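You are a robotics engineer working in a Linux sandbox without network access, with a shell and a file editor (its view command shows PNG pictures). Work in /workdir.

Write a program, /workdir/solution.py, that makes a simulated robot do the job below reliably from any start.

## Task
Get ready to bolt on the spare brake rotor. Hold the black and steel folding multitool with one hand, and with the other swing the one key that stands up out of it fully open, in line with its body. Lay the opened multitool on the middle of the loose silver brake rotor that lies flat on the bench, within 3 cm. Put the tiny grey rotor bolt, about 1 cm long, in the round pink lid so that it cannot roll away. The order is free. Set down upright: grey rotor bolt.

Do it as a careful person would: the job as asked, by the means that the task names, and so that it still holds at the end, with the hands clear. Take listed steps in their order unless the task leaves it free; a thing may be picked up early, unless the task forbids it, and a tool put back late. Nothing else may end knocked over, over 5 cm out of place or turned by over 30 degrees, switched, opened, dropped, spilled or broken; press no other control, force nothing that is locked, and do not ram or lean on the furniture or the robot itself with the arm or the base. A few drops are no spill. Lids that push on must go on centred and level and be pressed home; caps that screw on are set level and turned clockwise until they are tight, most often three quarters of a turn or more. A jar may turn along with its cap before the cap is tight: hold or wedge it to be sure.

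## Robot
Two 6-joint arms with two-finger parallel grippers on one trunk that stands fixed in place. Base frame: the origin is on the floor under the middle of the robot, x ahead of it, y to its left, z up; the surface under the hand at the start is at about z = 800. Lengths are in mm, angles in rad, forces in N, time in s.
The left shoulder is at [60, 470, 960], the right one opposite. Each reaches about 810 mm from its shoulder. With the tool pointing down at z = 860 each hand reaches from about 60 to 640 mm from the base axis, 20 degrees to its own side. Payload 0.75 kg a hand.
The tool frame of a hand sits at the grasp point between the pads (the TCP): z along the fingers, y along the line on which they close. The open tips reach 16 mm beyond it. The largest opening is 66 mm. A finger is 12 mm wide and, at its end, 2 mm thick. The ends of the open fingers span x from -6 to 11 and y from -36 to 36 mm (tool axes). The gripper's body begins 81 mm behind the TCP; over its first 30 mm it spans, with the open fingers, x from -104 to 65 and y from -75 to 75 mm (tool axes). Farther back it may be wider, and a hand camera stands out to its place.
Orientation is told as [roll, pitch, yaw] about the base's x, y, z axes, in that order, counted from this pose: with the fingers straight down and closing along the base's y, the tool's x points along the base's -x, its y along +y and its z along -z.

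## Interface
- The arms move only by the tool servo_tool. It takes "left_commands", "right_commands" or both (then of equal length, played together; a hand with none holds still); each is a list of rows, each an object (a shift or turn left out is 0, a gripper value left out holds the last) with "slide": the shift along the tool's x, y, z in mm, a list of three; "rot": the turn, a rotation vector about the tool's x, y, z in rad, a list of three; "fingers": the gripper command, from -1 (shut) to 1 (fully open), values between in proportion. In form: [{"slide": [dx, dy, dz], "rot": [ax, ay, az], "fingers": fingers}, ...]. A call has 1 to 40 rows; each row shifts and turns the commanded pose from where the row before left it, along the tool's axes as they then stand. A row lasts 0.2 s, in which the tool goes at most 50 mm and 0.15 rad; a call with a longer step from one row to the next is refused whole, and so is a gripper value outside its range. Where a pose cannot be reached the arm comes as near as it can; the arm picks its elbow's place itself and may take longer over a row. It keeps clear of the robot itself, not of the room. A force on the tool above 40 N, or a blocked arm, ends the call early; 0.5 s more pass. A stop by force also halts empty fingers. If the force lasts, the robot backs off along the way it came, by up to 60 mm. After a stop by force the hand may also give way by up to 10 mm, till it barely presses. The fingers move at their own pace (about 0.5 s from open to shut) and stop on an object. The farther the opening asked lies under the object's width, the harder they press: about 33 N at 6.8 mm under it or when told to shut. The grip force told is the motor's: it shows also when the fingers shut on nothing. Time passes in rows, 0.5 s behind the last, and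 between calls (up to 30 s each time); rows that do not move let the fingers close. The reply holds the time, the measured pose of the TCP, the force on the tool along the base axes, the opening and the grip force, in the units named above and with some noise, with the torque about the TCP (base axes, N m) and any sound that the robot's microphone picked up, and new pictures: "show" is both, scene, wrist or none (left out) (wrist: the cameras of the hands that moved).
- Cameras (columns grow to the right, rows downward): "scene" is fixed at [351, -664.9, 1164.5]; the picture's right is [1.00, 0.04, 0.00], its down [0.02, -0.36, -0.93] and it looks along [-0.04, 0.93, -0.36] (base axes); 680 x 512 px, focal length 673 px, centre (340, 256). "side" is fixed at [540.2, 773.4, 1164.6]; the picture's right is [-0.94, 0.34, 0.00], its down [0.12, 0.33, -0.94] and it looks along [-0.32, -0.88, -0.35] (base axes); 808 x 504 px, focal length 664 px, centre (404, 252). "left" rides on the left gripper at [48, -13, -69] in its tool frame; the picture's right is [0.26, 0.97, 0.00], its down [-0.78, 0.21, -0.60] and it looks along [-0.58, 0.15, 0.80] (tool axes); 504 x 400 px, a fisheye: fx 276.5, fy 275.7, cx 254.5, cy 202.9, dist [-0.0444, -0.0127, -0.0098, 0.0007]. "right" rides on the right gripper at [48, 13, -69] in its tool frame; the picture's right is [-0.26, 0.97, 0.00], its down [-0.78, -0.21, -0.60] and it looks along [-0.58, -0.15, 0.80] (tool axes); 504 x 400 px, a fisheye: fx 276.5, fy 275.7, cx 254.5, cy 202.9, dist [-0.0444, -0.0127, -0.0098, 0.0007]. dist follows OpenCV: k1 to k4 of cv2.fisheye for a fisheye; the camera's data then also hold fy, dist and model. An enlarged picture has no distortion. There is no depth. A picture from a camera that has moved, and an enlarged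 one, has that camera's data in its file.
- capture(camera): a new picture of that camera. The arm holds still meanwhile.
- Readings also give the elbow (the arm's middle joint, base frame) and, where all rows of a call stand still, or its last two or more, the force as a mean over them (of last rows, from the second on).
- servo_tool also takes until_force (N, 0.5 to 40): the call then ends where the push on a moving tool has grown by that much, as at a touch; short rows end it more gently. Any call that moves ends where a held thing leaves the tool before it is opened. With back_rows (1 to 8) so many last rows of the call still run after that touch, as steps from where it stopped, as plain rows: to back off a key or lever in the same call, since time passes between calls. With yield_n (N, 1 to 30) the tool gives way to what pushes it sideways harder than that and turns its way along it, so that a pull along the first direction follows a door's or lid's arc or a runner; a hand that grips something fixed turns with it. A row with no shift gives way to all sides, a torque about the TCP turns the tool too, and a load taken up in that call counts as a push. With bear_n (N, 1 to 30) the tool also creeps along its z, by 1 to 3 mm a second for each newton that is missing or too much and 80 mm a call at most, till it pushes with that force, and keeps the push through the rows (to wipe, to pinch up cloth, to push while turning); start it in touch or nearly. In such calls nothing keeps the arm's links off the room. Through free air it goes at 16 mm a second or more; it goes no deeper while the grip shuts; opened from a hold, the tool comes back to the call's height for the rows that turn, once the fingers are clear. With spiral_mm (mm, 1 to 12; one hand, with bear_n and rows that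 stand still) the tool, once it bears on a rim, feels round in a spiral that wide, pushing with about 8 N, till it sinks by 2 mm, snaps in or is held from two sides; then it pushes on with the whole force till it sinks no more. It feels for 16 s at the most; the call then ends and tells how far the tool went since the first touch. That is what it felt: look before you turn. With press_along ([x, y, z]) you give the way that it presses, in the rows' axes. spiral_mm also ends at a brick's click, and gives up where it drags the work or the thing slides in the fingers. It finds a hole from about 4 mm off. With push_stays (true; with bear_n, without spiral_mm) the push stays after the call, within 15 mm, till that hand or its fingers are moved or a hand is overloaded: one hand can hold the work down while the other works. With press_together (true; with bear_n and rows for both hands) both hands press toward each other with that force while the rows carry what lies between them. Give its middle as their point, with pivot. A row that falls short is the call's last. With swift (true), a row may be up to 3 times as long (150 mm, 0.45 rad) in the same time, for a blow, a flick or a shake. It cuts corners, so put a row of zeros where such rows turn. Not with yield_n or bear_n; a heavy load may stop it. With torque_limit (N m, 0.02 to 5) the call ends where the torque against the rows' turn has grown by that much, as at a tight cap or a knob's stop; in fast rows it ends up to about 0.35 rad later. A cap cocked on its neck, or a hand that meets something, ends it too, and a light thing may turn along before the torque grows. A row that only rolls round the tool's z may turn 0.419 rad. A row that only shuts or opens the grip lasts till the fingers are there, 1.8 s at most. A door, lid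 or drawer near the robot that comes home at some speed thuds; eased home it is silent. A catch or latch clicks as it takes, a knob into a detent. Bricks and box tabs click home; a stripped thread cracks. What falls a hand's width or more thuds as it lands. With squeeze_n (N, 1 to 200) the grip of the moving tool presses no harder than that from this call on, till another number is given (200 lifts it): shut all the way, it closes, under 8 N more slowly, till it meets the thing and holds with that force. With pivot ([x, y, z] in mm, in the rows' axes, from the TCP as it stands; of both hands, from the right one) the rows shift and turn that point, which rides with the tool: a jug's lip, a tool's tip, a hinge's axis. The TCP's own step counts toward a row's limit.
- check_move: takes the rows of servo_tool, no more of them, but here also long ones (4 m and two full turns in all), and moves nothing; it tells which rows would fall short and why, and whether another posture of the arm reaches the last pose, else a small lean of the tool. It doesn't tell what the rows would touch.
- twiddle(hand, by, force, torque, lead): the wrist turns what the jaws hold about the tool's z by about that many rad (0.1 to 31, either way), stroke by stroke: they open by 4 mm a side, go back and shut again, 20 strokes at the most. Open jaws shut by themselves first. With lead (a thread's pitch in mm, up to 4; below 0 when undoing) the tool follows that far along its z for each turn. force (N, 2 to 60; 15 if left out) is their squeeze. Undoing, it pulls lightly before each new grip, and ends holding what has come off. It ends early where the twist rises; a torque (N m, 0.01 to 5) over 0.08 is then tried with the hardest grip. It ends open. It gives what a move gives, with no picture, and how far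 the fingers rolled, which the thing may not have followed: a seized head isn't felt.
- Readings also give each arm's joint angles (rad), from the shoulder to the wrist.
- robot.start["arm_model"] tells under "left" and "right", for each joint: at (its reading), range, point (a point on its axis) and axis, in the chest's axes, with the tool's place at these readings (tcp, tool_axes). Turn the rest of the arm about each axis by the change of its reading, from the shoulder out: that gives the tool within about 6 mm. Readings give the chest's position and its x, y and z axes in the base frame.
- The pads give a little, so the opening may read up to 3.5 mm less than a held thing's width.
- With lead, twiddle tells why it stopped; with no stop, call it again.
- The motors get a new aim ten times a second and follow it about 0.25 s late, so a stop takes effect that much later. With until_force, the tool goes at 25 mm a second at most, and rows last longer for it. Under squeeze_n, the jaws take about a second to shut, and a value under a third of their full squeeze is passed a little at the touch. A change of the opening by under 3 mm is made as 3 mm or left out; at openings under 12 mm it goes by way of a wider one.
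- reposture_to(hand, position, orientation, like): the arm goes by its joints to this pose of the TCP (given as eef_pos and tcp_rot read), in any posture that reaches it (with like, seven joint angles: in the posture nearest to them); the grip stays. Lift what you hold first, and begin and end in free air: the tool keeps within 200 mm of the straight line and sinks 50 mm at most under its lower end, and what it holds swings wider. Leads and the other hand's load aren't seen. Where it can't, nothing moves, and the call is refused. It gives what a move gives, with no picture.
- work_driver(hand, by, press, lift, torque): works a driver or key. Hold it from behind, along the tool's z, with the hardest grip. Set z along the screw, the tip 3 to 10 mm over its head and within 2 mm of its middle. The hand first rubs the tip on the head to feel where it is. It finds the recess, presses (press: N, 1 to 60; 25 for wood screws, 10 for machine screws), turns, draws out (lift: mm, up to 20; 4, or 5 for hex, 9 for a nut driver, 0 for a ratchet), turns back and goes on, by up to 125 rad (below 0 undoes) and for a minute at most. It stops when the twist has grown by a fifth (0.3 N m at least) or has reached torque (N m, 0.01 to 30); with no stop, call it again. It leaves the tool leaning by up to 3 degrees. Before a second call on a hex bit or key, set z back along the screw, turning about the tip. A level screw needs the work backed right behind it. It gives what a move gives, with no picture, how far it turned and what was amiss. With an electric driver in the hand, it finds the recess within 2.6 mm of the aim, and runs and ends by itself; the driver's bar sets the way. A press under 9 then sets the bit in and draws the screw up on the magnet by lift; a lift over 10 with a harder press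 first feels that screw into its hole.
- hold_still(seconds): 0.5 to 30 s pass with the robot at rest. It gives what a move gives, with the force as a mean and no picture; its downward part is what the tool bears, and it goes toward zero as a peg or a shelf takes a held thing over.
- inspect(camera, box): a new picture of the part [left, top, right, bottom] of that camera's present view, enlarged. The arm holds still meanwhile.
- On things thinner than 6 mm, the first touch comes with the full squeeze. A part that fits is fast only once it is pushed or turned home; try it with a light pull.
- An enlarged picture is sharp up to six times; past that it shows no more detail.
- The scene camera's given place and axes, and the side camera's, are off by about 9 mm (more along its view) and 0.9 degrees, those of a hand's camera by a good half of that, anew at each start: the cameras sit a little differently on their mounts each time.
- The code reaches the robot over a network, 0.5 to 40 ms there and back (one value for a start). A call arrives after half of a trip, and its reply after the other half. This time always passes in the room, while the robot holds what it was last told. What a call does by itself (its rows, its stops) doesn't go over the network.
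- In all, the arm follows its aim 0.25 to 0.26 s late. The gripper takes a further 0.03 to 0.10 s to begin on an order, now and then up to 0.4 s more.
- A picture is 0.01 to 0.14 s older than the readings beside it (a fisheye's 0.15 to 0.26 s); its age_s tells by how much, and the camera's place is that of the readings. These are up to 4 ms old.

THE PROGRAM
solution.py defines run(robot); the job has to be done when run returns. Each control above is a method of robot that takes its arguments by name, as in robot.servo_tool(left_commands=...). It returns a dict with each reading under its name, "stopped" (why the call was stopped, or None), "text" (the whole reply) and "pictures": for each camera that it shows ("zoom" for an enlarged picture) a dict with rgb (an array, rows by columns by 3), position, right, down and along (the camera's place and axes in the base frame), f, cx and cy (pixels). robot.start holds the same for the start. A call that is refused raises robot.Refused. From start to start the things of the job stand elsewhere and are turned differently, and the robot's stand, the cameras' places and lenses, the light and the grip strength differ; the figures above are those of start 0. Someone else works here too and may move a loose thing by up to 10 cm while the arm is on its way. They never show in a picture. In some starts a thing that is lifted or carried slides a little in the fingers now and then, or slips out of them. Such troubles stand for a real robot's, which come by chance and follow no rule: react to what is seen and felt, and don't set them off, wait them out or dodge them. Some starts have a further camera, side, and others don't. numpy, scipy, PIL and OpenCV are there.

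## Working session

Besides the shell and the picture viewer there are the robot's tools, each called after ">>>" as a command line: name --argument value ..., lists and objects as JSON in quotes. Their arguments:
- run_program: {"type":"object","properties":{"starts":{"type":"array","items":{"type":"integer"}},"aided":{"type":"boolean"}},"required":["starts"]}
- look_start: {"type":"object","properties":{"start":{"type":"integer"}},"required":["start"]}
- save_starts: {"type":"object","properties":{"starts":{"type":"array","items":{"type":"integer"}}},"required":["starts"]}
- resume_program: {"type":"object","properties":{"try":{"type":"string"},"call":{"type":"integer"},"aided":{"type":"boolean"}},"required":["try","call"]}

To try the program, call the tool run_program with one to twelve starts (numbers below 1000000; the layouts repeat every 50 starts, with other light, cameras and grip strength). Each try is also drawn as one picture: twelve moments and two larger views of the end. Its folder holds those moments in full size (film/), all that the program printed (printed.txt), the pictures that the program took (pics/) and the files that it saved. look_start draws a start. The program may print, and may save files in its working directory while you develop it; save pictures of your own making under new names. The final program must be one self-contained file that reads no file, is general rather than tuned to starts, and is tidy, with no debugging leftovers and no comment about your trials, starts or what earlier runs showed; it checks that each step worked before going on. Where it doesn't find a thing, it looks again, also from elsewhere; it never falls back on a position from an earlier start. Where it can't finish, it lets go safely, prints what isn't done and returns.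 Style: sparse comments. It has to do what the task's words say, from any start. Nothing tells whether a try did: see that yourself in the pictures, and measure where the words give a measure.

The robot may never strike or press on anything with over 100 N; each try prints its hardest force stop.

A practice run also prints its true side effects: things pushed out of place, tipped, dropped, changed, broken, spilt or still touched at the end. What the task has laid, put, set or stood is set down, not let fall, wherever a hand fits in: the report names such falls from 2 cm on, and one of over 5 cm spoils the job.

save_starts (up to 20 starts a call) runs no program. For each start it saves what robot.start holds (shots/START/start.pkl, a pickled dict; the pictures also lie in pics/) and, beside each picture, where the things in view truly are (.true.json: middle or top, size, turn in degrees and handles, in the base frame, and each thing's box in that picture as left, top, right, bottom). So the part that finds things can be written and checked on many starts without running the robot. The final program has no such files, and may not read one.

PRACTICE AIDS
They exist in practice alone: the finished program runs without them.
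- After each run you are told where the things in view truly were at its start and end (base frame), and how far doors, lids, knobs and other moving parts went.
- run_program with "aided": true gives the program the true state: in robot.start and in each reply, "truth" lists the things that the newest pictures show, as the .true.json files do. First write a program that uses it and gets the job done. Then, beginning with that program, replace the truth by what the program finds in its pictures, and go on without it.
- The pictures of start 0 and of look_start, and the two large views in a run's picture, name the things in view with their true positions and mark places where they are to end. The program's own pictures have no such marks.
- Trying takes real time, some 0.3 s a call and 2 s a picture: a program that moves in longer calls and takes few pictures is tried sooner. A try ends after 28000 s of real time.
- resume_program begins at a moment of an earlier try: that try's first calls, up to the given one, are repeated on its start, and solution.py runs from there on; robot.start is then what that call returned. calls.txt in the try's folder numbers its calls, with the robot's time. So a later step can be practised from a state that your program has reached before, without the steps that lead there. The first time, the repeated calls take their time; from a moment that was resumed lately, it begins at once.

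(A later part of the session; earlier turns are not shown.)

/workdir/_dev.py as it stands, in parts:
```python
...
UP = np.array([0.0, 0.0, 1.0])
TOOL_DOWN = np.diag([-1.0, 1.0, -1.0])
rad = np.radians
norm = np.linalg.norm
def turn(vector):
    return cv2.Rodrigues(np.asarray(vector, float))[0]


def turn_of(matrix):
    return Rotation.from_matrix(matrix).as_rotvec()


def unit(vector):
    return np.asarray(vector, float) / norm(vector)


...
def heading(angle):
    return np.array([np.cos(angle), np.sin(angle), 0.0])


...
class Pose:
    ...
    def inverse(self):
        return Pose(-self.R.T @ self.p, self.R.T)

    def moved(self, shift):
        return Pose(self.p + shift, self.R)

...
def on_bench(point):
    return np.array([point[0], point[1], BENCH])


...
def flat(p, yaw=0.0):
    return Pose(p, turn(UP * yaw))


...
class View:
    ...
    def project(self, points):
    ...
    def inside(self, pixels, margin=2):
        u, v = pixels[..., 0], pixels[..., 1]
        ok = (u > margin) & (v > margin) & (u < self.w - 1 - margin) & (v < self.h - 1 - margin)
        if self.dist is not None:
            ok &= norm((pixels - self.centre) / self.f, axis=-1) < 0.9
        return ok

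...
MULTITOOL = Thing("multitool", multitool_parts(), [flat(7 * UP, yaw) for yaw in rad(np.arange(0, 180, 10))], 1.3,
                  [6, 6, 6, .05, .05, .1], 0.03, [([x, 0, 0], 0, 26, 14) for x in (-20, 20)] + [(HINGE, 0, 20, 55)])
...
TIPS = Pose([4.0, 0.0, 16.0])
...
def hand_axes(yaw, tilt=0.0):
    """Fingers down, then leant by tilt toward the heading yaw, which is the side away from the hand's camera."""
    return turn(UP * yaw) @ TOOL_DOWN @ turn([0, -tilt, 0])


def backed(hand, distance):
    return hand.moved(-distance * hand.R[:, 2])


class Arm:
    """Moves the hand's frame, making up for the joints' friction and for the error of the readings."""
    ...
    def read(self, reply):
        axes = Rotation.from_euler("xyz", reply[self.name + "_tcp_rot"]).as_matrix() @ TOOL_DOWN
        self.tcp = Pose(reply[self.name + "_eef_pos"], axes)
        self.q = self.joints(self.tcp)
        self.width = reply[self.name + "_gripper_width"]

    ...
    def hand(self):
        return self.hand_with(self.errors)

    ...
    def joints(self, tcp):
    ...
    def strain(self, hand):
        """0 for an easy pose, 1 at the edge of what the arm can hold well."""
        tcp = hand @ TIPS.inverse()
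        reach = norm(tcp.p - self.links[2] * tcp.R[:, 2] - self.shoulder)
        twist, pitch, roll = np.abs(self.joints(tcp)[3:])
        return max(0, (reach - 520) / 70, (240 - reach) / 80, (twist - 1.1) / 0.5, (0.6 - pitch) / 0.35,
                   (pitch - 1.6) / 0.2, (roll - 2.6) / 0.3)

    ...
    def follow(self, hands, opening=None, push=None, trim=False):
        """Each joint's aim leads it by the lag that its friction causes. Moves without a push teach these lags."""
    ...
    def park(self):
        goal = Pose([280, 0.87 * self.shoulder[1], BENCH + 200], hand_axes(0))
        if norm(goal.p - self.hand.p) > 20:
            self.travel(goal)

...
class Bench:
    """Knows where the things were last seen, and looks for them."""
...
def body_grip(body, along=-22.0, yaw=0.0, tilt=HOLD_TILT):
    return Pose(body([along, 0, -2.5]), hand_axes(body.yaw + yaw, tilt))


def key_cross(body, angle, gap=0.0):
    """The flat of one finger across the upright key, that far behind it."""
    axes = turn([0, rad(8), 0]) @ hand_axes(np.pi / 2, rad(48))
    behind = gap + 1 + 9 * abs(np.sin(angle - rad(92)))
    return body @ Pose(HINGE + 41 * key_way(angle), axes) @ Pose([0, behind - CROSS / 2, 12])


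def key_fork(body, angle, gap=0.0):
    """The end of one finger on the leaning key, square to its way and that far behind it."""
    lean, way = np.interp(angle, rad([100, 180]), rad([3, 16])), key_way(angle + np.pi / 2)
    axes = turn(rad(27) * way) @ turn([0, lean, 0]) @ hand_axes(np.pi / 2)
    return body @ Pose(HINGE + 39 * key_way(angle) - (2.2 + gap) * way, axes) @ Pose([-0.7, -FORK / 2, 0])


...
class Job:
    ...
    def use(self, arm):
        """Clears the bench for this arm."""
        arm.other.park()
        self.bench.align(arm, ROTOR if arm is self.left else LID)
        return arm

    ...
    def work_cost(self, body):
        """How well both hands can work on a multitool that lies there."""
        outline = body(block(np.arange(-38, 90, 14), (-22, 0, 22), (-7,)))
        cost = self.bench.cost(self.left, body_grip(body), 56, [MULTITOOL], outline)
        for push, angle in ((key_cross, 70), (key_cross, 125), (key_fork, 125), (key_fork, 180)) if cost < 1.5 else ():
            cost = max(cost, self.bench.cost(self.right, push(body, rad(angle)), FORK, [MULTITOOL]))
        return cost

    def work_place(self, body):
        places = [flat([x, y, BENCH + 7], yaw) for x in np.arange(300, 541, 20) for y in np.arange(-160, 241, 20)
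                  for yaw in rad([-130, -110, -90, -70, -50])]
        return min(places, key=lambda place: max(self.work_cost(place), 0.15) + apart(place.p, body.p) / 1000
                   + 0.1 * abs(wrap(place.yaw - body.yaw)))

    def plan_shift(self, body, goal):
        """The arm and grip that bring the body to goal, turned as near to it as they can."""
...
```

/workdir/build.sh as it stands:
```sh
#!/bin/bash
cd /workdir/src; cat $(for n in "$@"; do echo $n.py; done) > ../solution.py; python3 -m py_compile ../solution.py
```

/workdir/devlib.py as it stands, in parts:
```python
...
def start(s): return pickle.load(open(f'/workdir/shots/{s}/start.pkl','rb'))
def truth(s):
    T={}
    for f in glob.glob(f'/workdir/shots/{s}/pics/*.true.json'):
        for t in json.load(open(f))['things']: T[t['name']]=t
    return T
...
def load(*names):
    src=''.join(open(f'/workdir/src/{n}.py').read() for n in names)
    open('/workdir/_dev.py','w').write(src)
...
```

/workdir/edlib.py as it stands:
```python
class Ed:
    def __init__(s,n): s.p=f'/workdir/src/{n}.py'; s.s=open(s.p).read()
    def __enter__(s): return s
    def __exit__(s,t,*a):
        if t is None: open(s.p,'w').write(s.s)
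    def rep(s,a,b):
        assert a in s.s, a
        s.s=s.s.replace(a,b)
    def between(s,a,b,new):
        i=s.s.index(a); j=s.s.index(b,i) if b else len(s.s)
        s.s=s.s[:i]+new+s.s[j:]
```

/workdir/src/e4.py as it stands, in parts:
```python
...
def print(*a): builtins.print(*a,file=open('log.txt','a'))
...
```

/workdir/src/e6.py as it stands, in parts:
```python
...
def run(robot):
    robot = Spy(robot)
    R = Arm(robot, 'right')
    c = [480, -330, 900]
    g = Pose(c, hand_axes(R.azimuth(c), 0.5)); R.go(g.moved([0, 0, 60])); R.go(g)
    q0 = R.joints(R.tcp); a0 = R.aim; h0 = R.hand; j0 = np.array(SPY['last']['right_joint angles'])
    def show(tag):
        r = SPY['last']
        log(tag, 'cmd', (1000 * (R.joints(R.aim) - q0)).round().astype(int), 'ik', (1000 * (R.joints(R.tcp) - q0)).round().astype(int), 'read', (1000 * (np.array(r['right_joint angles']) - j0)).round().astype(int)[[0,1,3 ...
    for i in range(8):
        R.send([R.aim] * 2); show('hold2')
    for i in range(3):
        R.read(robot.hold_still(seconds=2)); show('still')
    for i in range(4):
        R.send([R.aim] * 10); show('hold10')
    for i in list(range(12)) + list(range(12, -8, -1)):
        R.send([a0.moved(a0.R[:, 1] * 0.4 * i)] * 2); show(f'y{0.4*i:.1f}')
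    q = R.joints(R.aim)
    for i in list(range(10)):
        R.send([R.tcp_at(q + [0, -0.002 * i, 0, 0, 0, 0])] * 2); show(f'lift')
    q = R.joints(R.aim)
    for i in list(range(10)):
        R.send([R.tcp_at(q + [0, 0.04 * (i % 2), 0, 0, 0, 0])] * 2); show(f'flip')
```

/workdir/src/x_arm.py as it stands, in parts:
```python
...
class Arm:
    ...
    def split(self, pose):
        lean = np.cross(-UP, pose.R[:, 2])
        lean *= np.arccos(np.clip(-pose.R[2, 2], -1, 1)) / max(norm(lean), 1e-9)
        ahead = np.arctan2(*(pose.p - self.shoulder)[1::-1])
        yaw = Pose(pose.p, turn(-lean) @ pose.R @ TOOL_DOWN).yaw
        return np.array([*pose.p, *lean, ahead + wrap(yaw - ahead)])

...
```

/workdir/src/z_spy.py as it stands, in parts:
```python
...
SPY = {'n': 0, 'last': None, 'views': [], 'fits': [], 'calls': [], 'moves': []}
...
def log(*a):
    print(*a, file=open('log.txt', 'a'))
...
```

View /workdir/v/a.png

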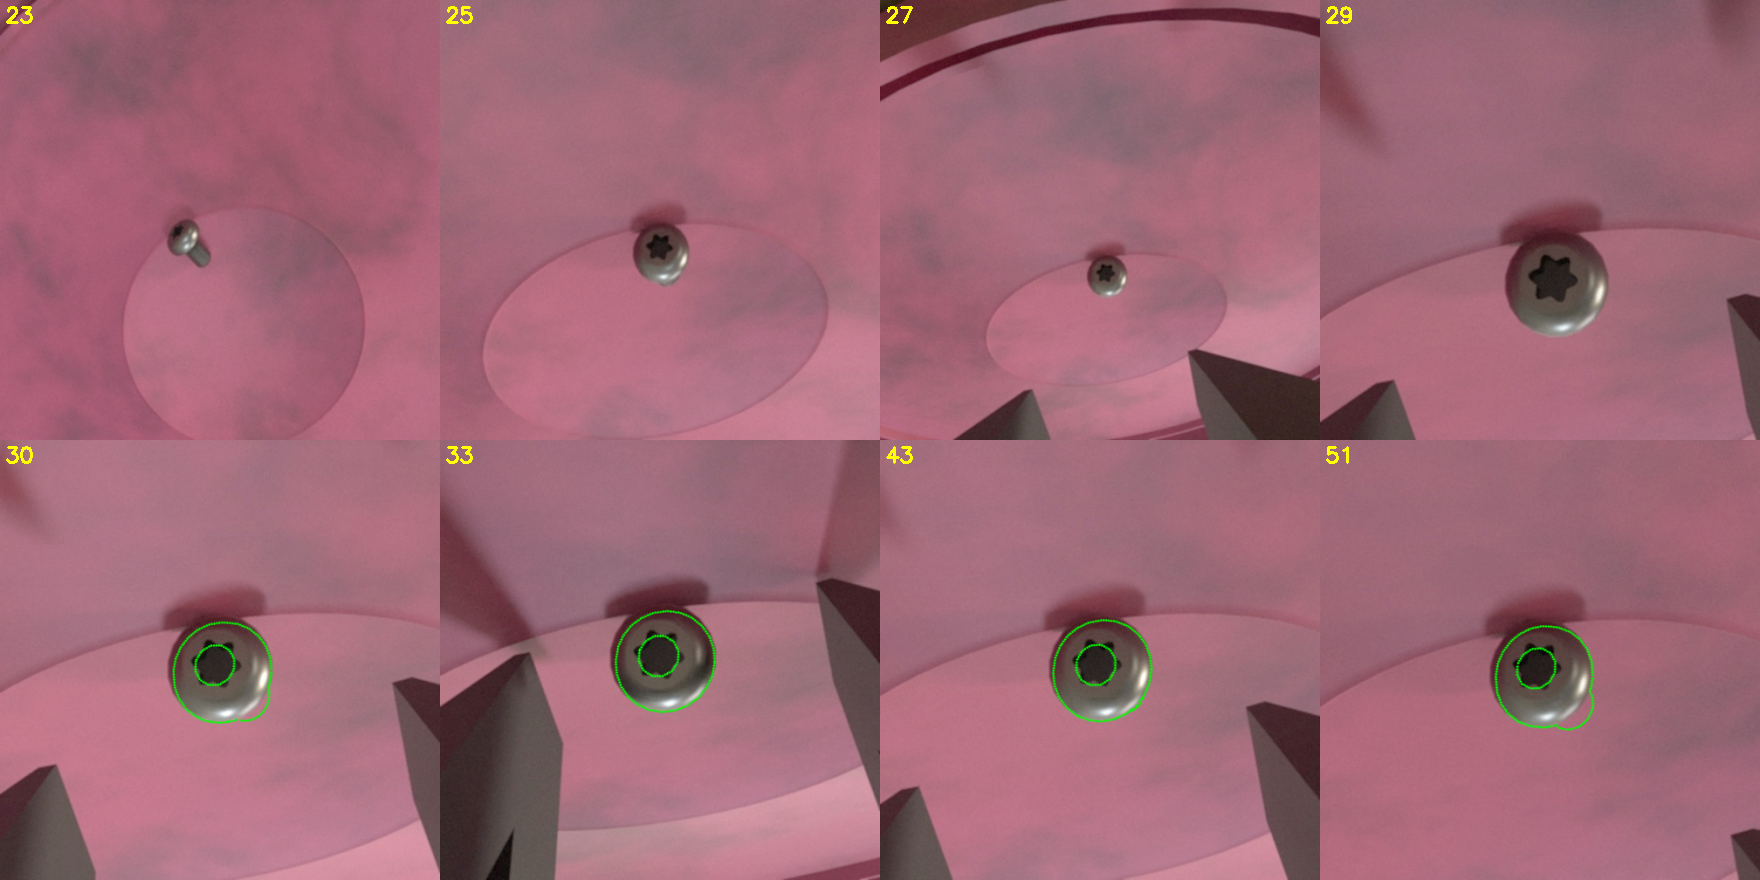

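```bash
cd /workdir && python3 - <<'E'
from edlib import Ed
with Ed('c_arm') as e:
    e.rep('[8, 8, 8, .002, .002, .002], 30)','[8, 8, 8, .012, .012, .012], 30)')
    e.rep('if share < 0.6:','if share < 0.5:')
E
cat > t16.py <<'E'
from vlib import *
import sys
class R: pass
def job(s):
    r=R(); r.start=start(s); J=M.Job.__new__(M.Job)
    J.left,J.right=M.Arm(r,'left'),M.Arm(r,'right'); J.left.other,J.right.other=J.right,J.left
    B=J.bench=M.Bench.__new__(M.Bench); B.known={}; T=truth(s)
    P=lambda n:np.array(T[n]['centre'],float)
    B.known[M.LID]=M.Pose(M.on_bench(P('pink tub lid') if 'pink tub lid' in T else P('pink lid')))
    B.known[M.ROTOR]=M.Pose(M.on_bench(P('slotted brake rotor')))
    B.known[M.MULTITOOL]=M.flat(M.on_bench(P('folding multitool'))+7*M.UP,-np.pi/2)
    B.known[M.BOLT]=B.known[M.LID].moved([-15,-15,10])
    return J
def one(s):
    J=job(s); b=J.bench.known[M.MULTITOOL]; pl=J.work_place(b)
    rob=lambda b:max(J.work_cost(M.flat(b.p+d,b.yaw+y)) for d in ([10,0,0],[-10,0,0],[0,10,0],[0,-10,0]) for y in (-.07,.07))
    arm,grip,place=J.plan_shift(b,pl)
    return f'{s} lid {J.bench.known[M.LID].p[:2].astype(int)} mt {b.p[:2].astype(int)} cost {J.work_cost(b):.2f} -> {pl.p[:2].astype(int)} {np.degrees(pl.yaw):.0f} {J.work_cost(pl):.2f} robust {rob(pl):.2f} {arm.name[0]} {np.round(grip,2)} {np.degrees(place.yaw):.0f}'
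if __name__=='__main__':
    from multiprocessing import Pool
    import os
    print(os.cpu_count())
    for l in Pool().map(one,range(50)): print(l)
E
time python3 t16.py 2>&1 | tail -52
```

```text
2
0 lid [330 -19] mt [504 -90] cost 1.05 -> [480   0] -90 0.17 robust 0.32 r [4.   3.14 0.7 ] -90
1 lid [ 328 -135] mt [ 496 -168] cost 1.75 -> [480   0] -90 0.18 robust 0.30 r [4.   3.14 0.82] -90
2 lid [318 -65] mt [470 -66] cost 0.64 -> [480   0] -90 0.17 robust 0.30 r [4.   3.14 0.82] -90
3 lid [317 -81] mt [494 -88] cost 0.92 -> [480   0] -90 0.18 robust 0.30 r [4.   3.14 0.82] -90
4 lid [301 -39] mt [501  53] cost 0.89 -> [460  20] -90 0.16 robust 0.29 l [-12.    0.    0.7] -90
5 lid [395 -47] mt [565  18] cost 1.21 -> [540   0] -90 0.77 robust 0.98 l [-12.     0.35   0.82] -90
6 lid [ 373 -114] mt [ 561 -158] cost 2.30 -> [500   0] -90 0.40 robust 1.66 r [4.   3.14 0.7 ] -90
7 lid [315  -9] mt [ 435 -182] cost 1.71 -> [480   0] -90 0.17 robust 0.30 r [4.   3.14 0.7 ] -90
8 lid [ 360 -153] mt [591  73] cost 1.98 -> [460  20] -90 0.16 robust 0.65 l [-12.     0.35   0.82] -90
9 lid [ 330 -208] mt [509 -59] cost 0.82 -> [480   0] -90 0.18 robust 0.30 r [4.   3.14 0.82] -90
10 lid [ 311 -140] mt [481 -94] cost 0.85 -> [480   0] -90 0.18 robust 0.30 r [4.   3.14 0.82] -90
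11 lid [337 -58] mt [485  63] cost 0.86 -> [480   0] -90 0.17 robust 0.51 l [-12.     0.     0.82] -90
12 lid [ 322 -107] mt [514   9] cost 0.55 -> [480   0] -90 0.18 robust 0.31 l [-12.     0.     0.82] -90
13 lid [316 -74] mt [455  17] cost 0.15 -> [460  20] -90 0.16 robust 0.57 l [-12.    0.    0.7] -90
14 lid [416 -80] mt [591 -39] cost 1.60 -> [340 100] -90 0.62 robust 1.38 r [4.   2.65 0.82] -90
15 lid [390 -94] mt [ 570 -142] cost 2.25 -> [520   0] -90 0.54 robust 1.73 r [4.   3.14 0.7 ] -90
16 lid [320 -89] mt [523 -97] cost 1.32 -> [480   0] -90 0.18 robust 0.30 r [4.   3.14 0.82] -90
17 lid [326 -22] mt [490 -31] cost 0.36 -> [480   0] -90 0.17 robust 0.31 l [-12.     0.17   0.82] -90
18 lid [ 311 -240] mt [537 -31] cost 0.90 -> [480   0] -90 0.17 robust 0.30 r [4.   2.97 0.82] -90
19 lid [ 340 -206] mt [490  63] cost 0.90 -> [460  20] -90 0.16 robust 0.29 l [-12.    0.    0.7] -90
20 lid [ 365 -166] mt [536  49] cost 1.17 -> [460  20] -90 0.16 robust 0.29 l [-12.     0.     0.82] -90
21 lid [ 391 -100] mt [569   2] cost 1.12 -> [520   0] -90 0.54 robust 1.74 l [-12.     0.35   0.82] -90
22 lid [ 344 -189] mt [522 -26] cost 0.68 -> [480   0] -90 0.17 robust 0.30 r [4.   2.97 0.82] -90
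23 lid [320 -53] mt [475 -40] cost 0.44 -> [480   0] -90 0.17 robust 0.30 r [4.   3.14 0.82] -90
24 lid [355 -53] mt [531  43] cost 1.06 -> [500   0] -90 0.32 robust 0.53 l [-12.     0.     0.82] -90
25 lid [311 -74] mt [503 104] cost 1.48 -> [460  20] -90 0.16 robust 0.29 l [-12.    0.    0.7] -90
26 lid [330 -56] mt [531 -40] cost 0.90 -> [480   0] -90 0.17 robust 0.30 r [4.   3.14 0.7 ] -90
27 lid [337 -45] mt [522 -90] cost 1.24 -> [480   0] -90 0.18 robust 0.44 r [4.   3.14 0.7 ] -90
28 lid [385 -17] mt [538 152] cost 2.32 -> [520   0] -90 0.54 robust 1.10 l [-12.     0.     0.82] -90
29 lid [378 -46] mt [563 -10] cost 1.04 -> [520   0] -90 0.55 robust 0.76 r [4.   2.79 0.82] -90
30 lid [334  -6] mt [511 162] cost 2.21 -> [480   0] -90 0.17 robust 0.70 l [-12.     0.     0.82] -90
31 lid [329 -33] mt [530 101] cost 1.67 -> [480   0] -90 0.17 robust 0.30 l [-12.     0.     0.82] -90
32 lid [347  14] mt [527  50] cost 1.09 -> [500   0] -90 0.32 robust 0.64 l [-12.     0.     0.82] -90
33 lid [329 -19] mt [542 -84] cost 1.41 -> [480   0] -90 0.17 robust 0.31 r [4.   3.14 0.7 ] -90
34 lid [401 -53] mt [ 576 -134] cost 2.24 -> [540   0] -90 0.77 robust 0.99 r [4.   3.14 0.82] -90
35 lid [352  78] mt [510 168] cost 2.27 -> [500 -20] -90 0.38 robust 0.63 l [-12.     0.     0.82] -90
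36 lid [323  18] mt [532 -66] cost 1.14 -> [480   0] -90 0.18 robust 0.61 r [4.   3.14 0.82] -90
37 lid [ 334 -126] mt [534 -76] cost 1.25 -> [480   0] -90 0.17 robust 0.30 r [4.   3.14 0.82] -90
38 lid [ 310 -132] mt [477  65] cost 0.81 -> [460  20] -90 0.16 robust 0.29 l [-12.    0.    0.7] -90
39 lid [355 -35] mt [ 594 -173] cost 2.80 -> [500   0] -90 0.32 robust 0.53 r [4.   2.97 0.7 ] -90
40 lid [405 -30] mt [572  18] cost 1.29 -> [540   0] -90 0.77 robust 1.02 l [-12.     0.35   0.82] -90
41 lid [ 364 -144] mt [536 -59] cost 1.12 -> [440  40] -90 0.24 robust 1.09 r [4.   2.97 0.7 ] -90
42 lid [ 377 -110] mt [565 -50] cost 1.38 -> [520   0] -90 0.54 robust 0.76 r [4.   2.79 0.82] -90
43 lid [ 367 -212] mt [558  34] cost 1.27 -> [480   0] -90 0.17 robust 0.30 l [-12.     0.35   0.82] -90
44 lid [ 318 -156] mt [487 -59] cost 0.57 -> [480   0] -90 0.17 robust 0.30 r [4.   3.14 0.82] -90
45 lid [ 348 -107] mt [522  18] cost 0.72 -> [480   0] -90 0.17 robust 1.40 l [-12.     0.17   0.82] -90
46 lid [320 -56] mt [ 546 -124] cost 1.82 -> [480   0] -90 0.17 robust 0.30 r [4.   3.14 0.82] -90
47 lid [ 304 -139] mt [483 128] cost 1.59 -> [420  40] -90 0.10 robust 0.23 l [-12.    0.    0.7] -90
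48 lid [340 -80] mt [ 470 -138] cost 1.38 -> [480   0] -90 0.17 robust 0.91 r [4.   3.14 0.7 ] -90
49 lid [ 321 -135] mt [438  24] cost 0.15 -> [440  20] -90 0.16 robust 0.57 l [-12.    0.    0.7] -90
real	0m22.965s
user	0m39.654s
sys	0m0.448s
```

```bash
cd /workdir && cat > t17.py <<'E'
from t16 import *
J=job(34)
def parts(arm,hand):
    tcp=hand@M.TIPS.inverse(); reach=np.linalg.norm(tcp.p-arm.links[2]*tcp.R[:,2]-arm.shoulder); t,p,r=np.abs(arm.joints(tcp)[3:])
    c=[(reach-520)/70,(t-1.1)/.5,(.6-p)/.35,(r-2.6)/.3]; k=int(np.argmax(c)); return max(c[k],0),'RTPO'[k]
for yaw in (-100,-90,-80,-70,-60):
    print('yaw',yaw)
    for x in (460,500,530,560):
        row=[]
        for y in (-60,-30,0,30,60,90):
            b=M.flat([x,y,807],np.radians(yaw))
            cs=[('l',)+parts(J.left,M.body_grip(b))]+[(n,)+parts(J.right,f(b,np.radians(a))) for n,f,a in (('c',M.key_cross,70),('c',M.key_cross,125),('f',M.key_fork,125),('f',M.key_fork,180))]
            n,c,k=max(cs,key=lambda c:c[1]); row.append(f'{c:.2f}{n}{k}')
        print(' ',x,*row)
E
python3 t17.py
```

```text
yaw -100
  460 0.63lR 0.36lR 0.10lR 0.33fR 0.68fR 1.04fR
  500 1.07lR 0.82lR 0.57lR 0.67fR 1.01fR 1.35fR
  530 1.42lR 1.17lR 0.94lR 0.95fR 1.27fR 1.61fR
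  560 1.76lR 1.53lR 1.30lR 1.23fR 1.55fR 1.87fR
yaw -90
  460 0.62cT 0.42cT 0.24cT 0.27fR 0.61fR 0.96fR
  500 0.73lR 0.46lR 0.32fR 0.63fR 0.95fR 1.29fR
  530 1.06lR 0.81lR 0.66fR 0.92fR 1.23fR 1.55fR
  560 1.41lR 1.16lR 1.00fR 1.25fR 1.52fR 1.83fR
yaw -80
  460 0.97cT 0.68cT 0.42cT 0.40fR 0.69fR 1.00fR
  500 0.75cP 0.62cP 0.57fR 0.83fR 1.11fR 1.40fR
  530 0.81cP 0.67fR 0.91fR 1.17fR 1.43fR 1.71fR
  560 1.10lR 1.04fR 1.27fR 1.51fR 1.77fR 2.04fR
yaw -70
  460 1.47cT 1.01cP 0.90cP 0.76cP 0.96fR 1.26fR
  500 1.25cP 1.12cP 0.97cP 1.12fR 1.39fR 1.67fR
  530 1.31cP 1.14cP 1.21fR 1.46fR 1.72fR 1.99fR
  560 1.27cP 1.34fR 1.56fR 1.80fR 2.05fR 2.32fR
yaw -60
  460 3.20cT 1.52cP 1.40cP 1.23cP 1.26fR 1.55fR
  500 1.66cP 1.53cP 1.35cP 1.43fR 1.69fR 1.97fR
  530 1.46cP 1.36cP 1.53fR 1.77fR 2.03fR 2.29fR
  560 1.46fR 1.67fR 1.89fR 2.12fR 2.37fR 2.63fR
```

```bash
cd /workdir && cat > t18.py <<'E'
from t16 import *
J=job(0); b=M.flat([480,0,807],-np.pi/2); rad=np.radians
def vis(arm,hand,pts,name):
    out=[]
    rng=np.random.default_rng(0)
    for k in range(200):
        e=M.Pose(rng.normal(0,5,3)*(k>0),M.turn(rng.normal(0,.015,3)*(k>0)))
        arm.lens.camera=hand@e@arm.mount
        out.append(arm.lens.inside(arm.lens.project(pts),4).mean())
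    print(f'{name:28s} nominal {out[0]:.2f} 5% {np.percentile(out,5):.2f}  z {hand.p[2]:.0f} housing {hand(M.HOUSING)[:,2].min():.0f}')
body=b(M.MULTITOOL.corners); R_,L_=J.right,J.left
vis(R_,M.backed(M.key_cross(b,rad(90)),60),body,'key view old')
for x,z in ((20,-70),(28,-70),(35,-70),(35,-85)): vis(R_,M.key_cross(b,rad(90))@M.Pose([x,0,z]),body,f'key view {x} {z}')
for a in (115,135,160,175):
    for d in (50,12): vis(R_,M.backed(M.key_fork(b,rad(a),4),d),body,f'fork {a} {d}')
for arm in (L_,R_):
  for g in ((-22,0,rad(43)),(4,np.pi,rad(47)),(-12,.49,rad(47)),(-12,-.49,rad(5))):
    for d in (15,0): vis(arm,M.backed(M.body_grip(b,*g),d),body,f'{arm.name} grip {np.round(g,1)} {d}')
E
python3 t18.py
```

```text
key view old                 nominal 0.91 5% 0.74  z 877 housing 885
key view 20 -70              nominal 1.00 5% 1.00  z 869 housing 877
key view 28 -70              nominal 1.00 5% 1.00  z 863 housing 871
key view 35 -70              nominal 1.00 5% 1.00  z 858 housing 866
key view 35 -85              nominal 1.00 5% 1.00  z 868 housing 876
fork 115 50                  nominal 0.93 5% 0.84  z 889 housing 934
fork 115 12                  nominal 0.91 5% 0.81  z 855 housing 899
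fork 135 50                  nominal 0.85 5% 0.74  z 884 housing 933
fork 135 12                  nominal 0.83 5% 0.71  z 849 housing 898
fork 160 50                  nominal 0.79 5% 0.65  z 872 housing 930
fork 160 12                  nominal 0.76 5% 0.59  z 835 housing 894
fork 175 50                  nominal 0.76 5% 0.63  z 862 housing 923
fork 175 12                  nominal 0.72 5% 0.53  z 826 housing 886
left grip [-22.    0.    0.8] 15 nominal 1.00 5% 1.00  z 815 housing 835
left grip [-22.    0.    0.8] 0 nominal 1.00 5% 1.00  z 804 housing 824
left grip [4.  3.1 0.8] 15   nominal 1.00 5% 1.00  z 815 housing 828
left grip [4.  3.1 0.8] 0    nominal 1.00 5% 1.00  z 804 housing 817
left grip [-12.    0.5   0.8] 15 nominal 1.00 5% 1.00  z 815 housing 828
left grip [-12.    0.5   0.8] 0 nominal 1.00 5% 1.00  z 804 housing 817
left grip [-12.   -0.5   0.1] 15 nominal 1.00 5% 1.00  z 819 housing 892
left grip [-12.   -0.5   0.1] 0 nominal 1.00 5% 1.00  z 804 housing 877
right grip [-22.    0.    0.8] 15 nominal 1.00 5% 1.00  z 815 housing 835
right grip [-22.    0.    0.8] 0 nominal 1.00 5% 1.00  z 804 housing 824
right grip [4.  3.1 0.8] 15  nominal 1.00 5% 1.00  z 815 housing 828
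right grip [4.  3.1 0.8] 0   nominal 1.00 5% 1.00  z 804 housing 817
right grip [-12.    0.5   0.8] 15 nominal 1.00 5% 1.00  z 815 housing 828
right grip [-12.    0.5   0.8] 0 nominal 1.00 5% 1.00  z 804 housing 817
right grip [-12.   -0.5   0.1] 15 nominal 1.00 5% 1.00  z 819 housing 892
right grip [-12.   -0.5   0.1] 0 nominal 1.00 5% 1.00  z 804 housing 877
```

```bash
cd /workdir && cat > t19.py <<'E'
from vlib import *
import re
np.set_printoptions(precision=1,suppress=True,linewidth=200)
class R: pass
for run in sorted(glob.glob('runs/%s_*'%sys.argv[1])):
    calls,moves=pickle.load(open(run+'/moves.pkl','rb')); kind={m['n']:m['kind'] for m in moves}
    L=open(run+'/log.txt').read().split('\n')
    for i,l in enumerate(L):
        if l.startswith(('PUT_DOWN','FEEL_FLOOR')):
            gz=float(re.findall(r'\[(.*?)\]',l)[0].split()[2]); zs=[]; z0=None
            for m in L[i+1:]:
                g=re.match(r'\s+#(\d+) \w t\d+ n\d+ at \[(.*?)\]',m)
                if not g: break
                z=float(g[2].split()[2])-gz
                if kind.get(int(g[1]))=='push': zs.append(z)
                elif zs: break
                else: z0=z; 
            w=re.findall(r'w (\S+)',L[i+1])
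            print(run[14:],l[:4],w[:1],f'{z0:.1f}' if z0 else '',np.array(zs))
E
python3 t19.py 024
```

```text
1 FEEL ['25.5'] 5.6 [3.5 2.5 0.3 0.2 0.3 0.3 0.3]
1 PUT_ ['8.1'] 5.0 [4.5 3.  1.2 1.1 0.7 0.6 0.7]
1 PUT_ ['38.4'] 6.6 [5.2 3.2 1.6 1.6 1.6 1.5 1.6]
1 PUT_ ['38.7'] 5.5 [ 5.7  3.6  3.   1.6  0.3 -0.6 -1.2 -0.5]
28 PUT_ ['38.3'] 6.6 [5.8 3.8 4.6 1.1 0.  0.1 0.2 0.1]
30 FEEL ['26.0'] 5.3 [5.1 3.7 2.4 0.8 0.3 0.  0.1 0.5]
30 PUT_ ['8.4'] 5.9 [5.8 5.  3.5 1.8 0.3 0.9 2.9]
30 FEEL ['26.0'] 4.4 [ 4.1  3.6  1.8  0.9 -0.3 -0.4  0.  -0.1]
30 PUT_ ['38.5'] 6.1 [6.3 2.9 0.4 1.4 0.3 0.5 0.5]
30 PUT_ ['38.5'] 6.0 [ 6.1  4.1  2.4  1.2  0.2 -1.8 -1.9 -2.2 -1.9]
30 FEEL ['26.0'] 5.8 [4.4 5.3 1.9 0.6 0.8 0.6 1. ]
30 FEEL ['26.0'] 5.6 [ 5.7  3.7  2.5 -0.2 -0.3 -0.3 -0.5 -0.3]
34 FEEL ['25.8'] 7.0 [ 3.4  3.3  1.5  1.8 -1.7 -2.  -2.1 -1.9 -1.8]
34 PUT_ ['8.2'] 6.9 [4.7 4.1 2.4 1.8 1.7 1.6 2.2]
34 PUT_ ['38.1'] 4.7 [ 7.2  4.1  3.9  0.7  1.1  2.8 10.7]
34 PUT_ ['38.4'] 5.8 [-2.6 -1.2  0.7 -2.2 -2.5 -2.4 -2.4 -2.3 -2.4]
34 PUT_ ['38.4'] 4.4 [ 5.1  6.4 11.7]
34 PUT_ ['38.8'] 4.6 [ 3.3  7.8 11.5]
4 PUT_ ['38.2'] 5.1 [4.3 2.8 3.  0.5 0.6 0.7 0.7]
40 FEEL ['26.0'] 6.0 [ 2.8  3.9  2.9 -0.5 -0.5 -1.1 -1.1 -1.1]
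40 PUT_ ['8.1'] 7.5 [ 3.2  1.5  0.8 -0.4 -0.4 -0.3 -0.4 -0.3]
40 PUT_ ['38.4'] 4.5 [4.3 3.4 3.4 3.7 5. ]
40 PUT_ ['38.8'] 5.9 [7.4 3.3 1.7 1.1 0.2 0.2 0.1 1.4]
47 FEEL ['25.7'] 5.3 [5.6 4.9 0.2 0.3 0.3 0.3 0.4]
47 PUT_ ['8.2'] 6.1 [ 5.4  4.3  3.1  1.2 -0.1 -3.8 -2.9 -4.  -4.2 -3.5]
47 PUT_ ['38.3'] 5.6 [2.5 2.2 1.9 0.8 0.8 0.8 0.8]
48 FEEL ['26.0'] 5.0 [ 4.6  4.2  2.6  2.7 -0.1 -1.  -2.7 -2.8 -2.8 -2.8]
48 PUT_ ['8.2'] 4.6 [ 4.5  2.7  2.4 -0.3 -1.3 -1.4 -1.5 -1.5 -1.4]
48 PUT_ ['38.2'] 5.7 [3.8 3.  2.2 0.7 0.3 0.1 0.1 0. ]
6 FEEL ['25.8'] 7.0 [ 4.8  4.9  1.2  1.6  1.2 -0.1 -0.1  0. ]
6 PUT_ ['8.2'] 5.3 [5.3 3.2 1.7 1.  0.6 0.6 0.7]
6 PUT_ ['38.1'] 7.4 [2.7 5.2 4.3 3.6 3.3]
6 PUT_ ['38.4'] 6.3 [ 6.1  2.5  2.9  0.2  0.5 -1.4 -1.3  0.2]
7 FEEL ['25.9'] 4.6 [3.8 3.8 3.6 0.6 0.6 0.8 0.8]
7 PUT_ ['8.4'] 4.5 [ 5.1  4.2  3.2  2.8 -0.5 -0.8 -0.7 -0.8]
7 PUT_ ['38.5'] 5.4 [ 3.6  4.5  3.8  0.1  0.1 -0.2 -0.4 -0.2]
7 PUT_ ['38.5'] 7.1 [3.3 3.3 2.5 1.  0.8 0.5 0.5]
7 PUT_ ['38.8'] 5.6 [ 4.4  3.   2.3  0.9 -0.7 -0.8 -0.7 -0.5]
```

```bash
cd /workdir && cat > t20.py <<'E'
from vlib import *
import matplotlib; matplotlib.use('Agg'); import matplotlib.pyplot as plt
runs=['024_start34','024_start40','024_start30','024_start7']
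fig,ax=plt.subplots(3,len(runs),figsize=(18,10))
for c,run in enumerate(runs):
    calls,moves=pickle.load(open(f'runs/{run}/moves.pkl','rb'))
    for m in moves:
        if m['arm']!='right' or m['kind'] not in ('go','trim'): continue
        A=m['aims']; q=m['q']; 
        r=306*np.cos(q[1])+300*np.cos(q[2]-q[1])
        for j in range(3):
            d=q[j]-m['q0'][j]
            path=np.append(m['q0'][j],A[:-1,j]); 
            if m['kind']=='go' and len(A)>4:
                v=A[-3,j]-A[-5,j]
                if abs(v)<0.002: continue
                ax[j,c].plot(r,1000*(A[-2,j]-q[j]),'^r' if v>0 else 'vb',ms=5)
            elif abs(d)>0.001: ax[j,c].plot(r,1000*(A[-2,j]-q[j]),'.m' if d>0 else '.c',ms=6)
            else: ax[j,c].plot(r,1000*(A[-2,j]-q[j]),'xk',ms=3)
    ax[0,c].set_title(run)
    for j in range(3): ax[j,c].grid()
plt.tight_layout(); plt.savefig('v/a.png',dpi=90)
E
python3 t20.py
```

```text
Traceback (most recent call last):
  File "/workdir/t20.py", line 2, in <module>
    import matplotlib; matplotlib.use('Agg'); import matplotlib.pyplot as plt
    ^^^^^^^^^^^^^^^^^
ModuleNotFoundError: No module named 'matplotlib'
```

View /workdir/v/a.png

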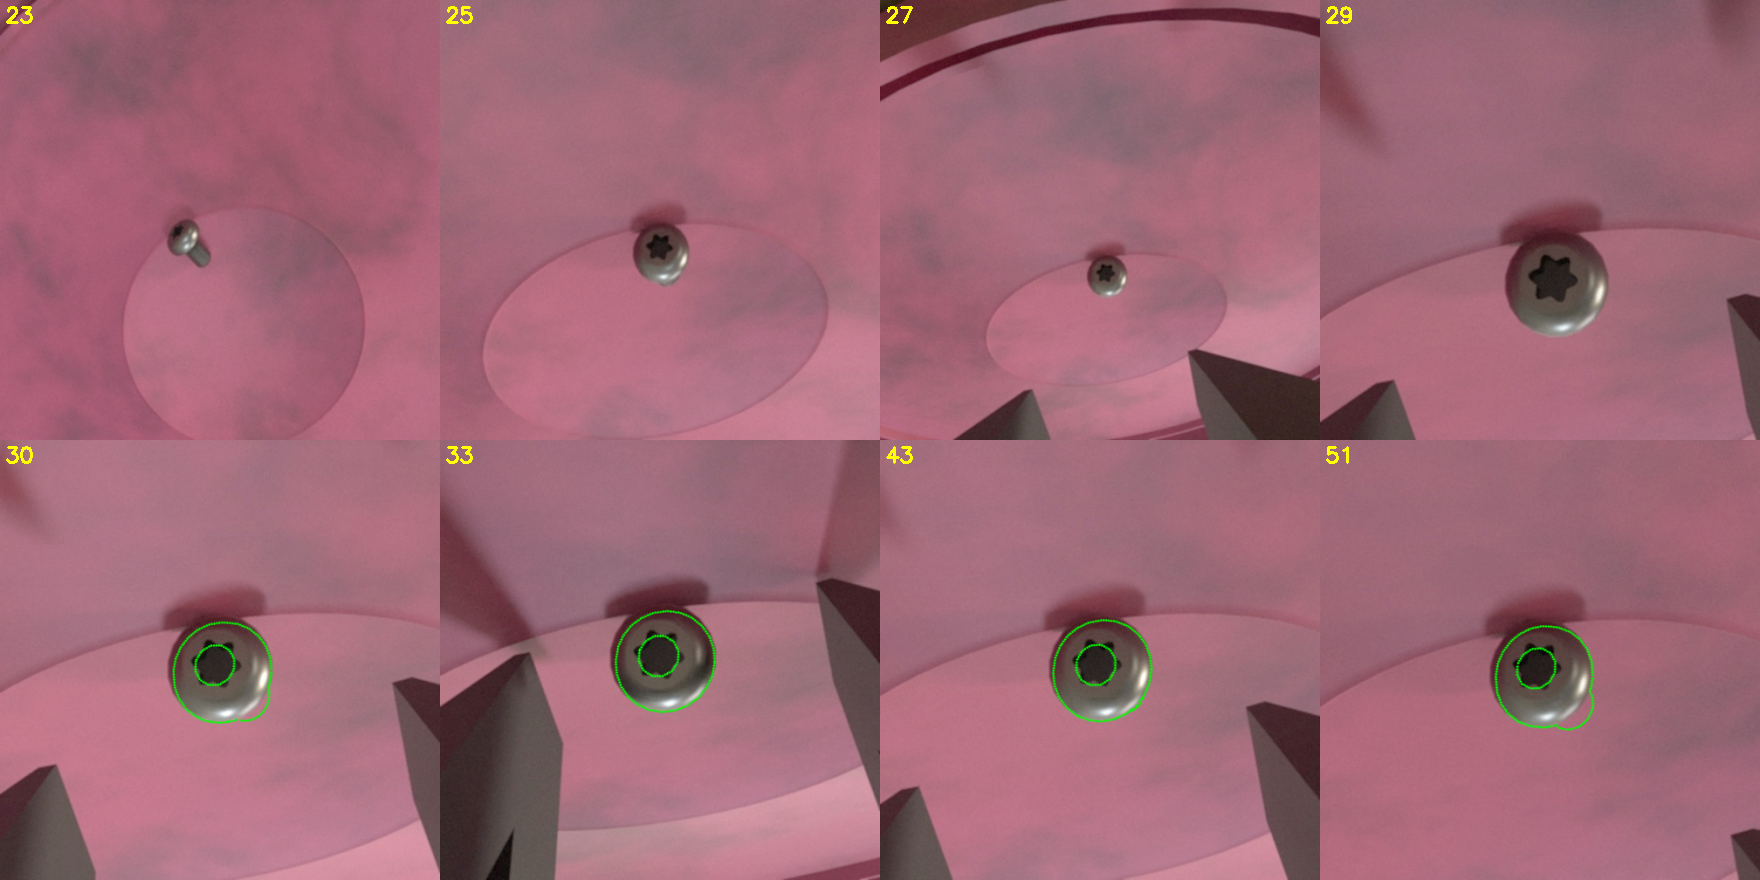

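```bash
cd /workdir && cat > t20.py <<'E'
from vlib import *
runs=sys.argv[2:]; byn=sys.argv[1]=='n'
W,H=400,260
im=np.full((3*H,len(runs)*W,3),255,np.uint8)
for c,run in enumerate(runs):
    calls,moves=pickle.load(open(f'runs/{run}/moves.pkl','rb'))
    def P(j,r,v): return int(c*W+(r-200)/420*W),int(j*H+H/2-v*(2.6 if j==1 else 5))
    for j in range(3):
        for v in range(-40,41,10):
            if abs(v)<=20 or j==1: cv2.line(im,P(j,200,v),P(j,610,v),(120,)*3 if v==0 else (225,)*3,1)
    cv2.putText(im,run,(c*W+5,15),0,.5,(0,0,0))
    for m in moves:
        if m['arm']!='right' or m['kind'] not in ('go','trim'): continue
        A=m['aims']; q=m['q']
        r=200+400*m['n']/moves[-1]['n'] if byn else 306*np.cos(q[1])+300*np.cos(q[2]-q[1])
        for j in range(3):
            d=q[j]-m['q0'][j]; y=1000*(A[-2,j]-q[j])
            if m['kind']=='go' and len(A)>4:
                v=A[-3,j]-A[-5,j]
                if abs(v)>=0.002: cv2.circle(im,P(j,r,y),3,(0,0,255) if v>0 else (255,0,0),-1)
            elif abs(d)>0.001: cv2.circle(im,P(j,r,y),3,(200,0,255) if d>0 else (200,180,0),1)
            else: cv2.circle(im,P(j,r,y),1,(0,0,0),-1)
cv2.imwrite('v/a.png',im)
E
python3 t20.py r 024_start34 024_start40 024_start30 024_start7
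```

```text
(no output)
```

View /workdir/v/a.png

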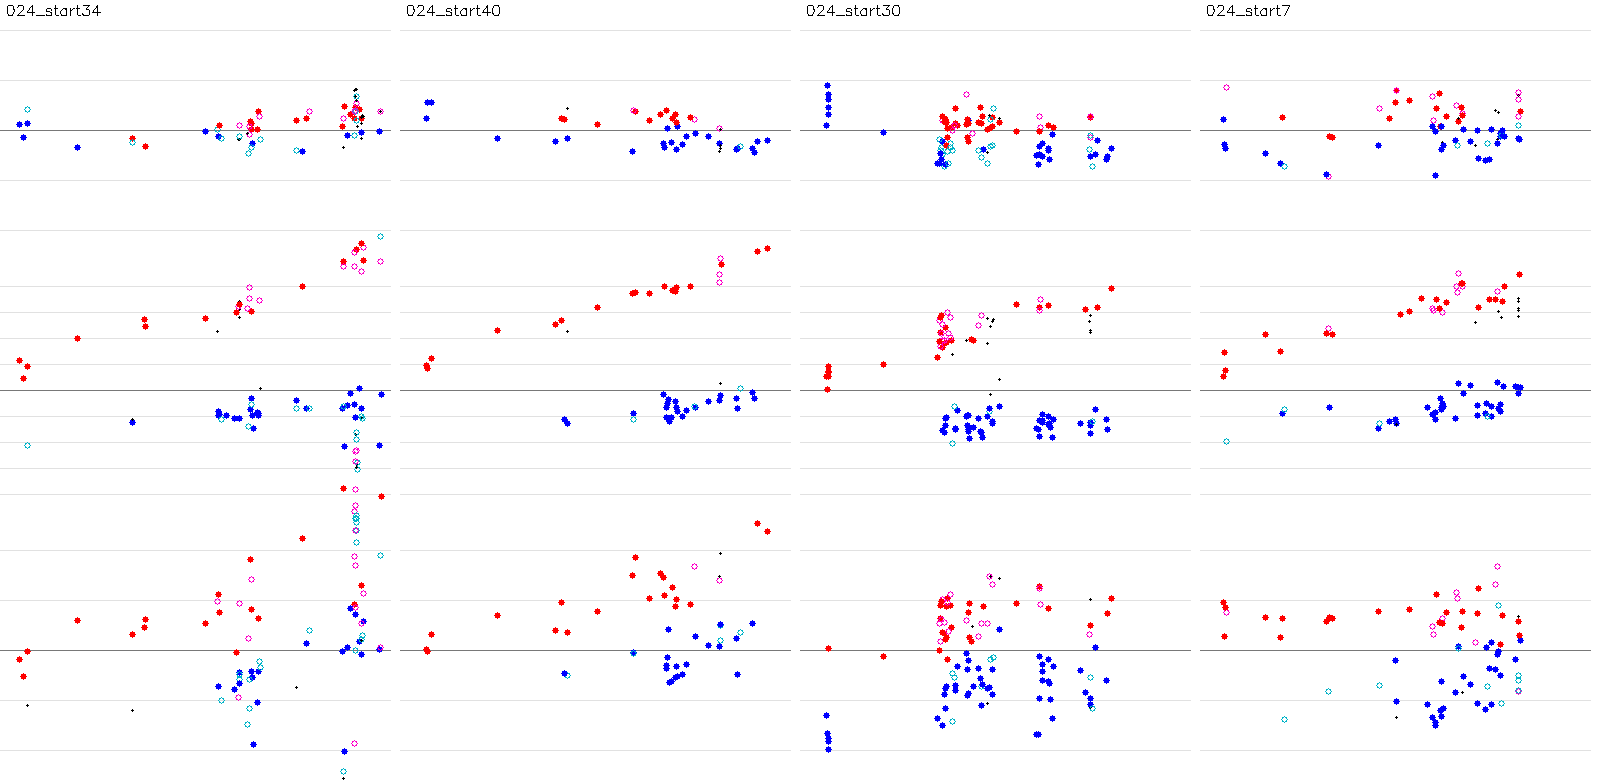

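```bash
cd /workdir && cat > src/e12.py <<'E'

def run(robot):
    J = Job.__new__(Job)
    J.left, J.right = Arm(robot, "left"), Arm(robot, "right"); J.left.other, J.right.other = J.right, J.left
    a = J.right
    J.left.park()
    for rep in range(2):
        goal = a.tcp
        eul = Rotation.from_matrix(goal.R @ TOOL_DOWN).as_euler("xyz")
        j = SPY['last']['right_joint angles']
        r = robot.reposture_to(hand="right", position=goal.p.tolist(), orientation=eul.tolist(), like=list(j))
        a.read(r); a.aim = goal
        log('SYNC', a.tcp.p - goal.p, 1000 * turn_of(a.tcp.R @ goal.R.T), r['time_s'], j, r['right_joint angles'])
    rng = np.random.default_rng(1)
    for k in range(14):
        r = [300, 380, 460, 520, 560, 580, 420][k % 7]; az = rng.uniform(0.4, 1.0); tilt = rng.uniform(0.2, 0.8) * (r > 400)
        R = hand_axes(az + rng.uniform(-.6, .6), tilt)
        wrist = a.shoulder + r * heading(az); wrist[2] = 890 + 216 * np.cos(tilt)
        wrist = a.shoulder + unit(wrist - a.shoulder) * min(norm(wrist - a.shoulder), 588)
        h = Pose(wrist + 216 * R[:, 2], R)
        if a.strain(h) > 1.05: log('skip', k); continue
        a.follow(a.path(a.hand, h.moved(15 * UP - 10 * heading(az))))
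        for d in (0 * UP, 15 * UP - 14 * heading(az) + 8 * heading(az + 1.57), -22 * heading(az), 10 * UP - 5 * heading(az)):
            a.follow(a.path(a.hand, h.moved(d), 8))
E
./build.sh a_geom b_view c_arm d_job e12 z_spy
```

```text
(no output)
```

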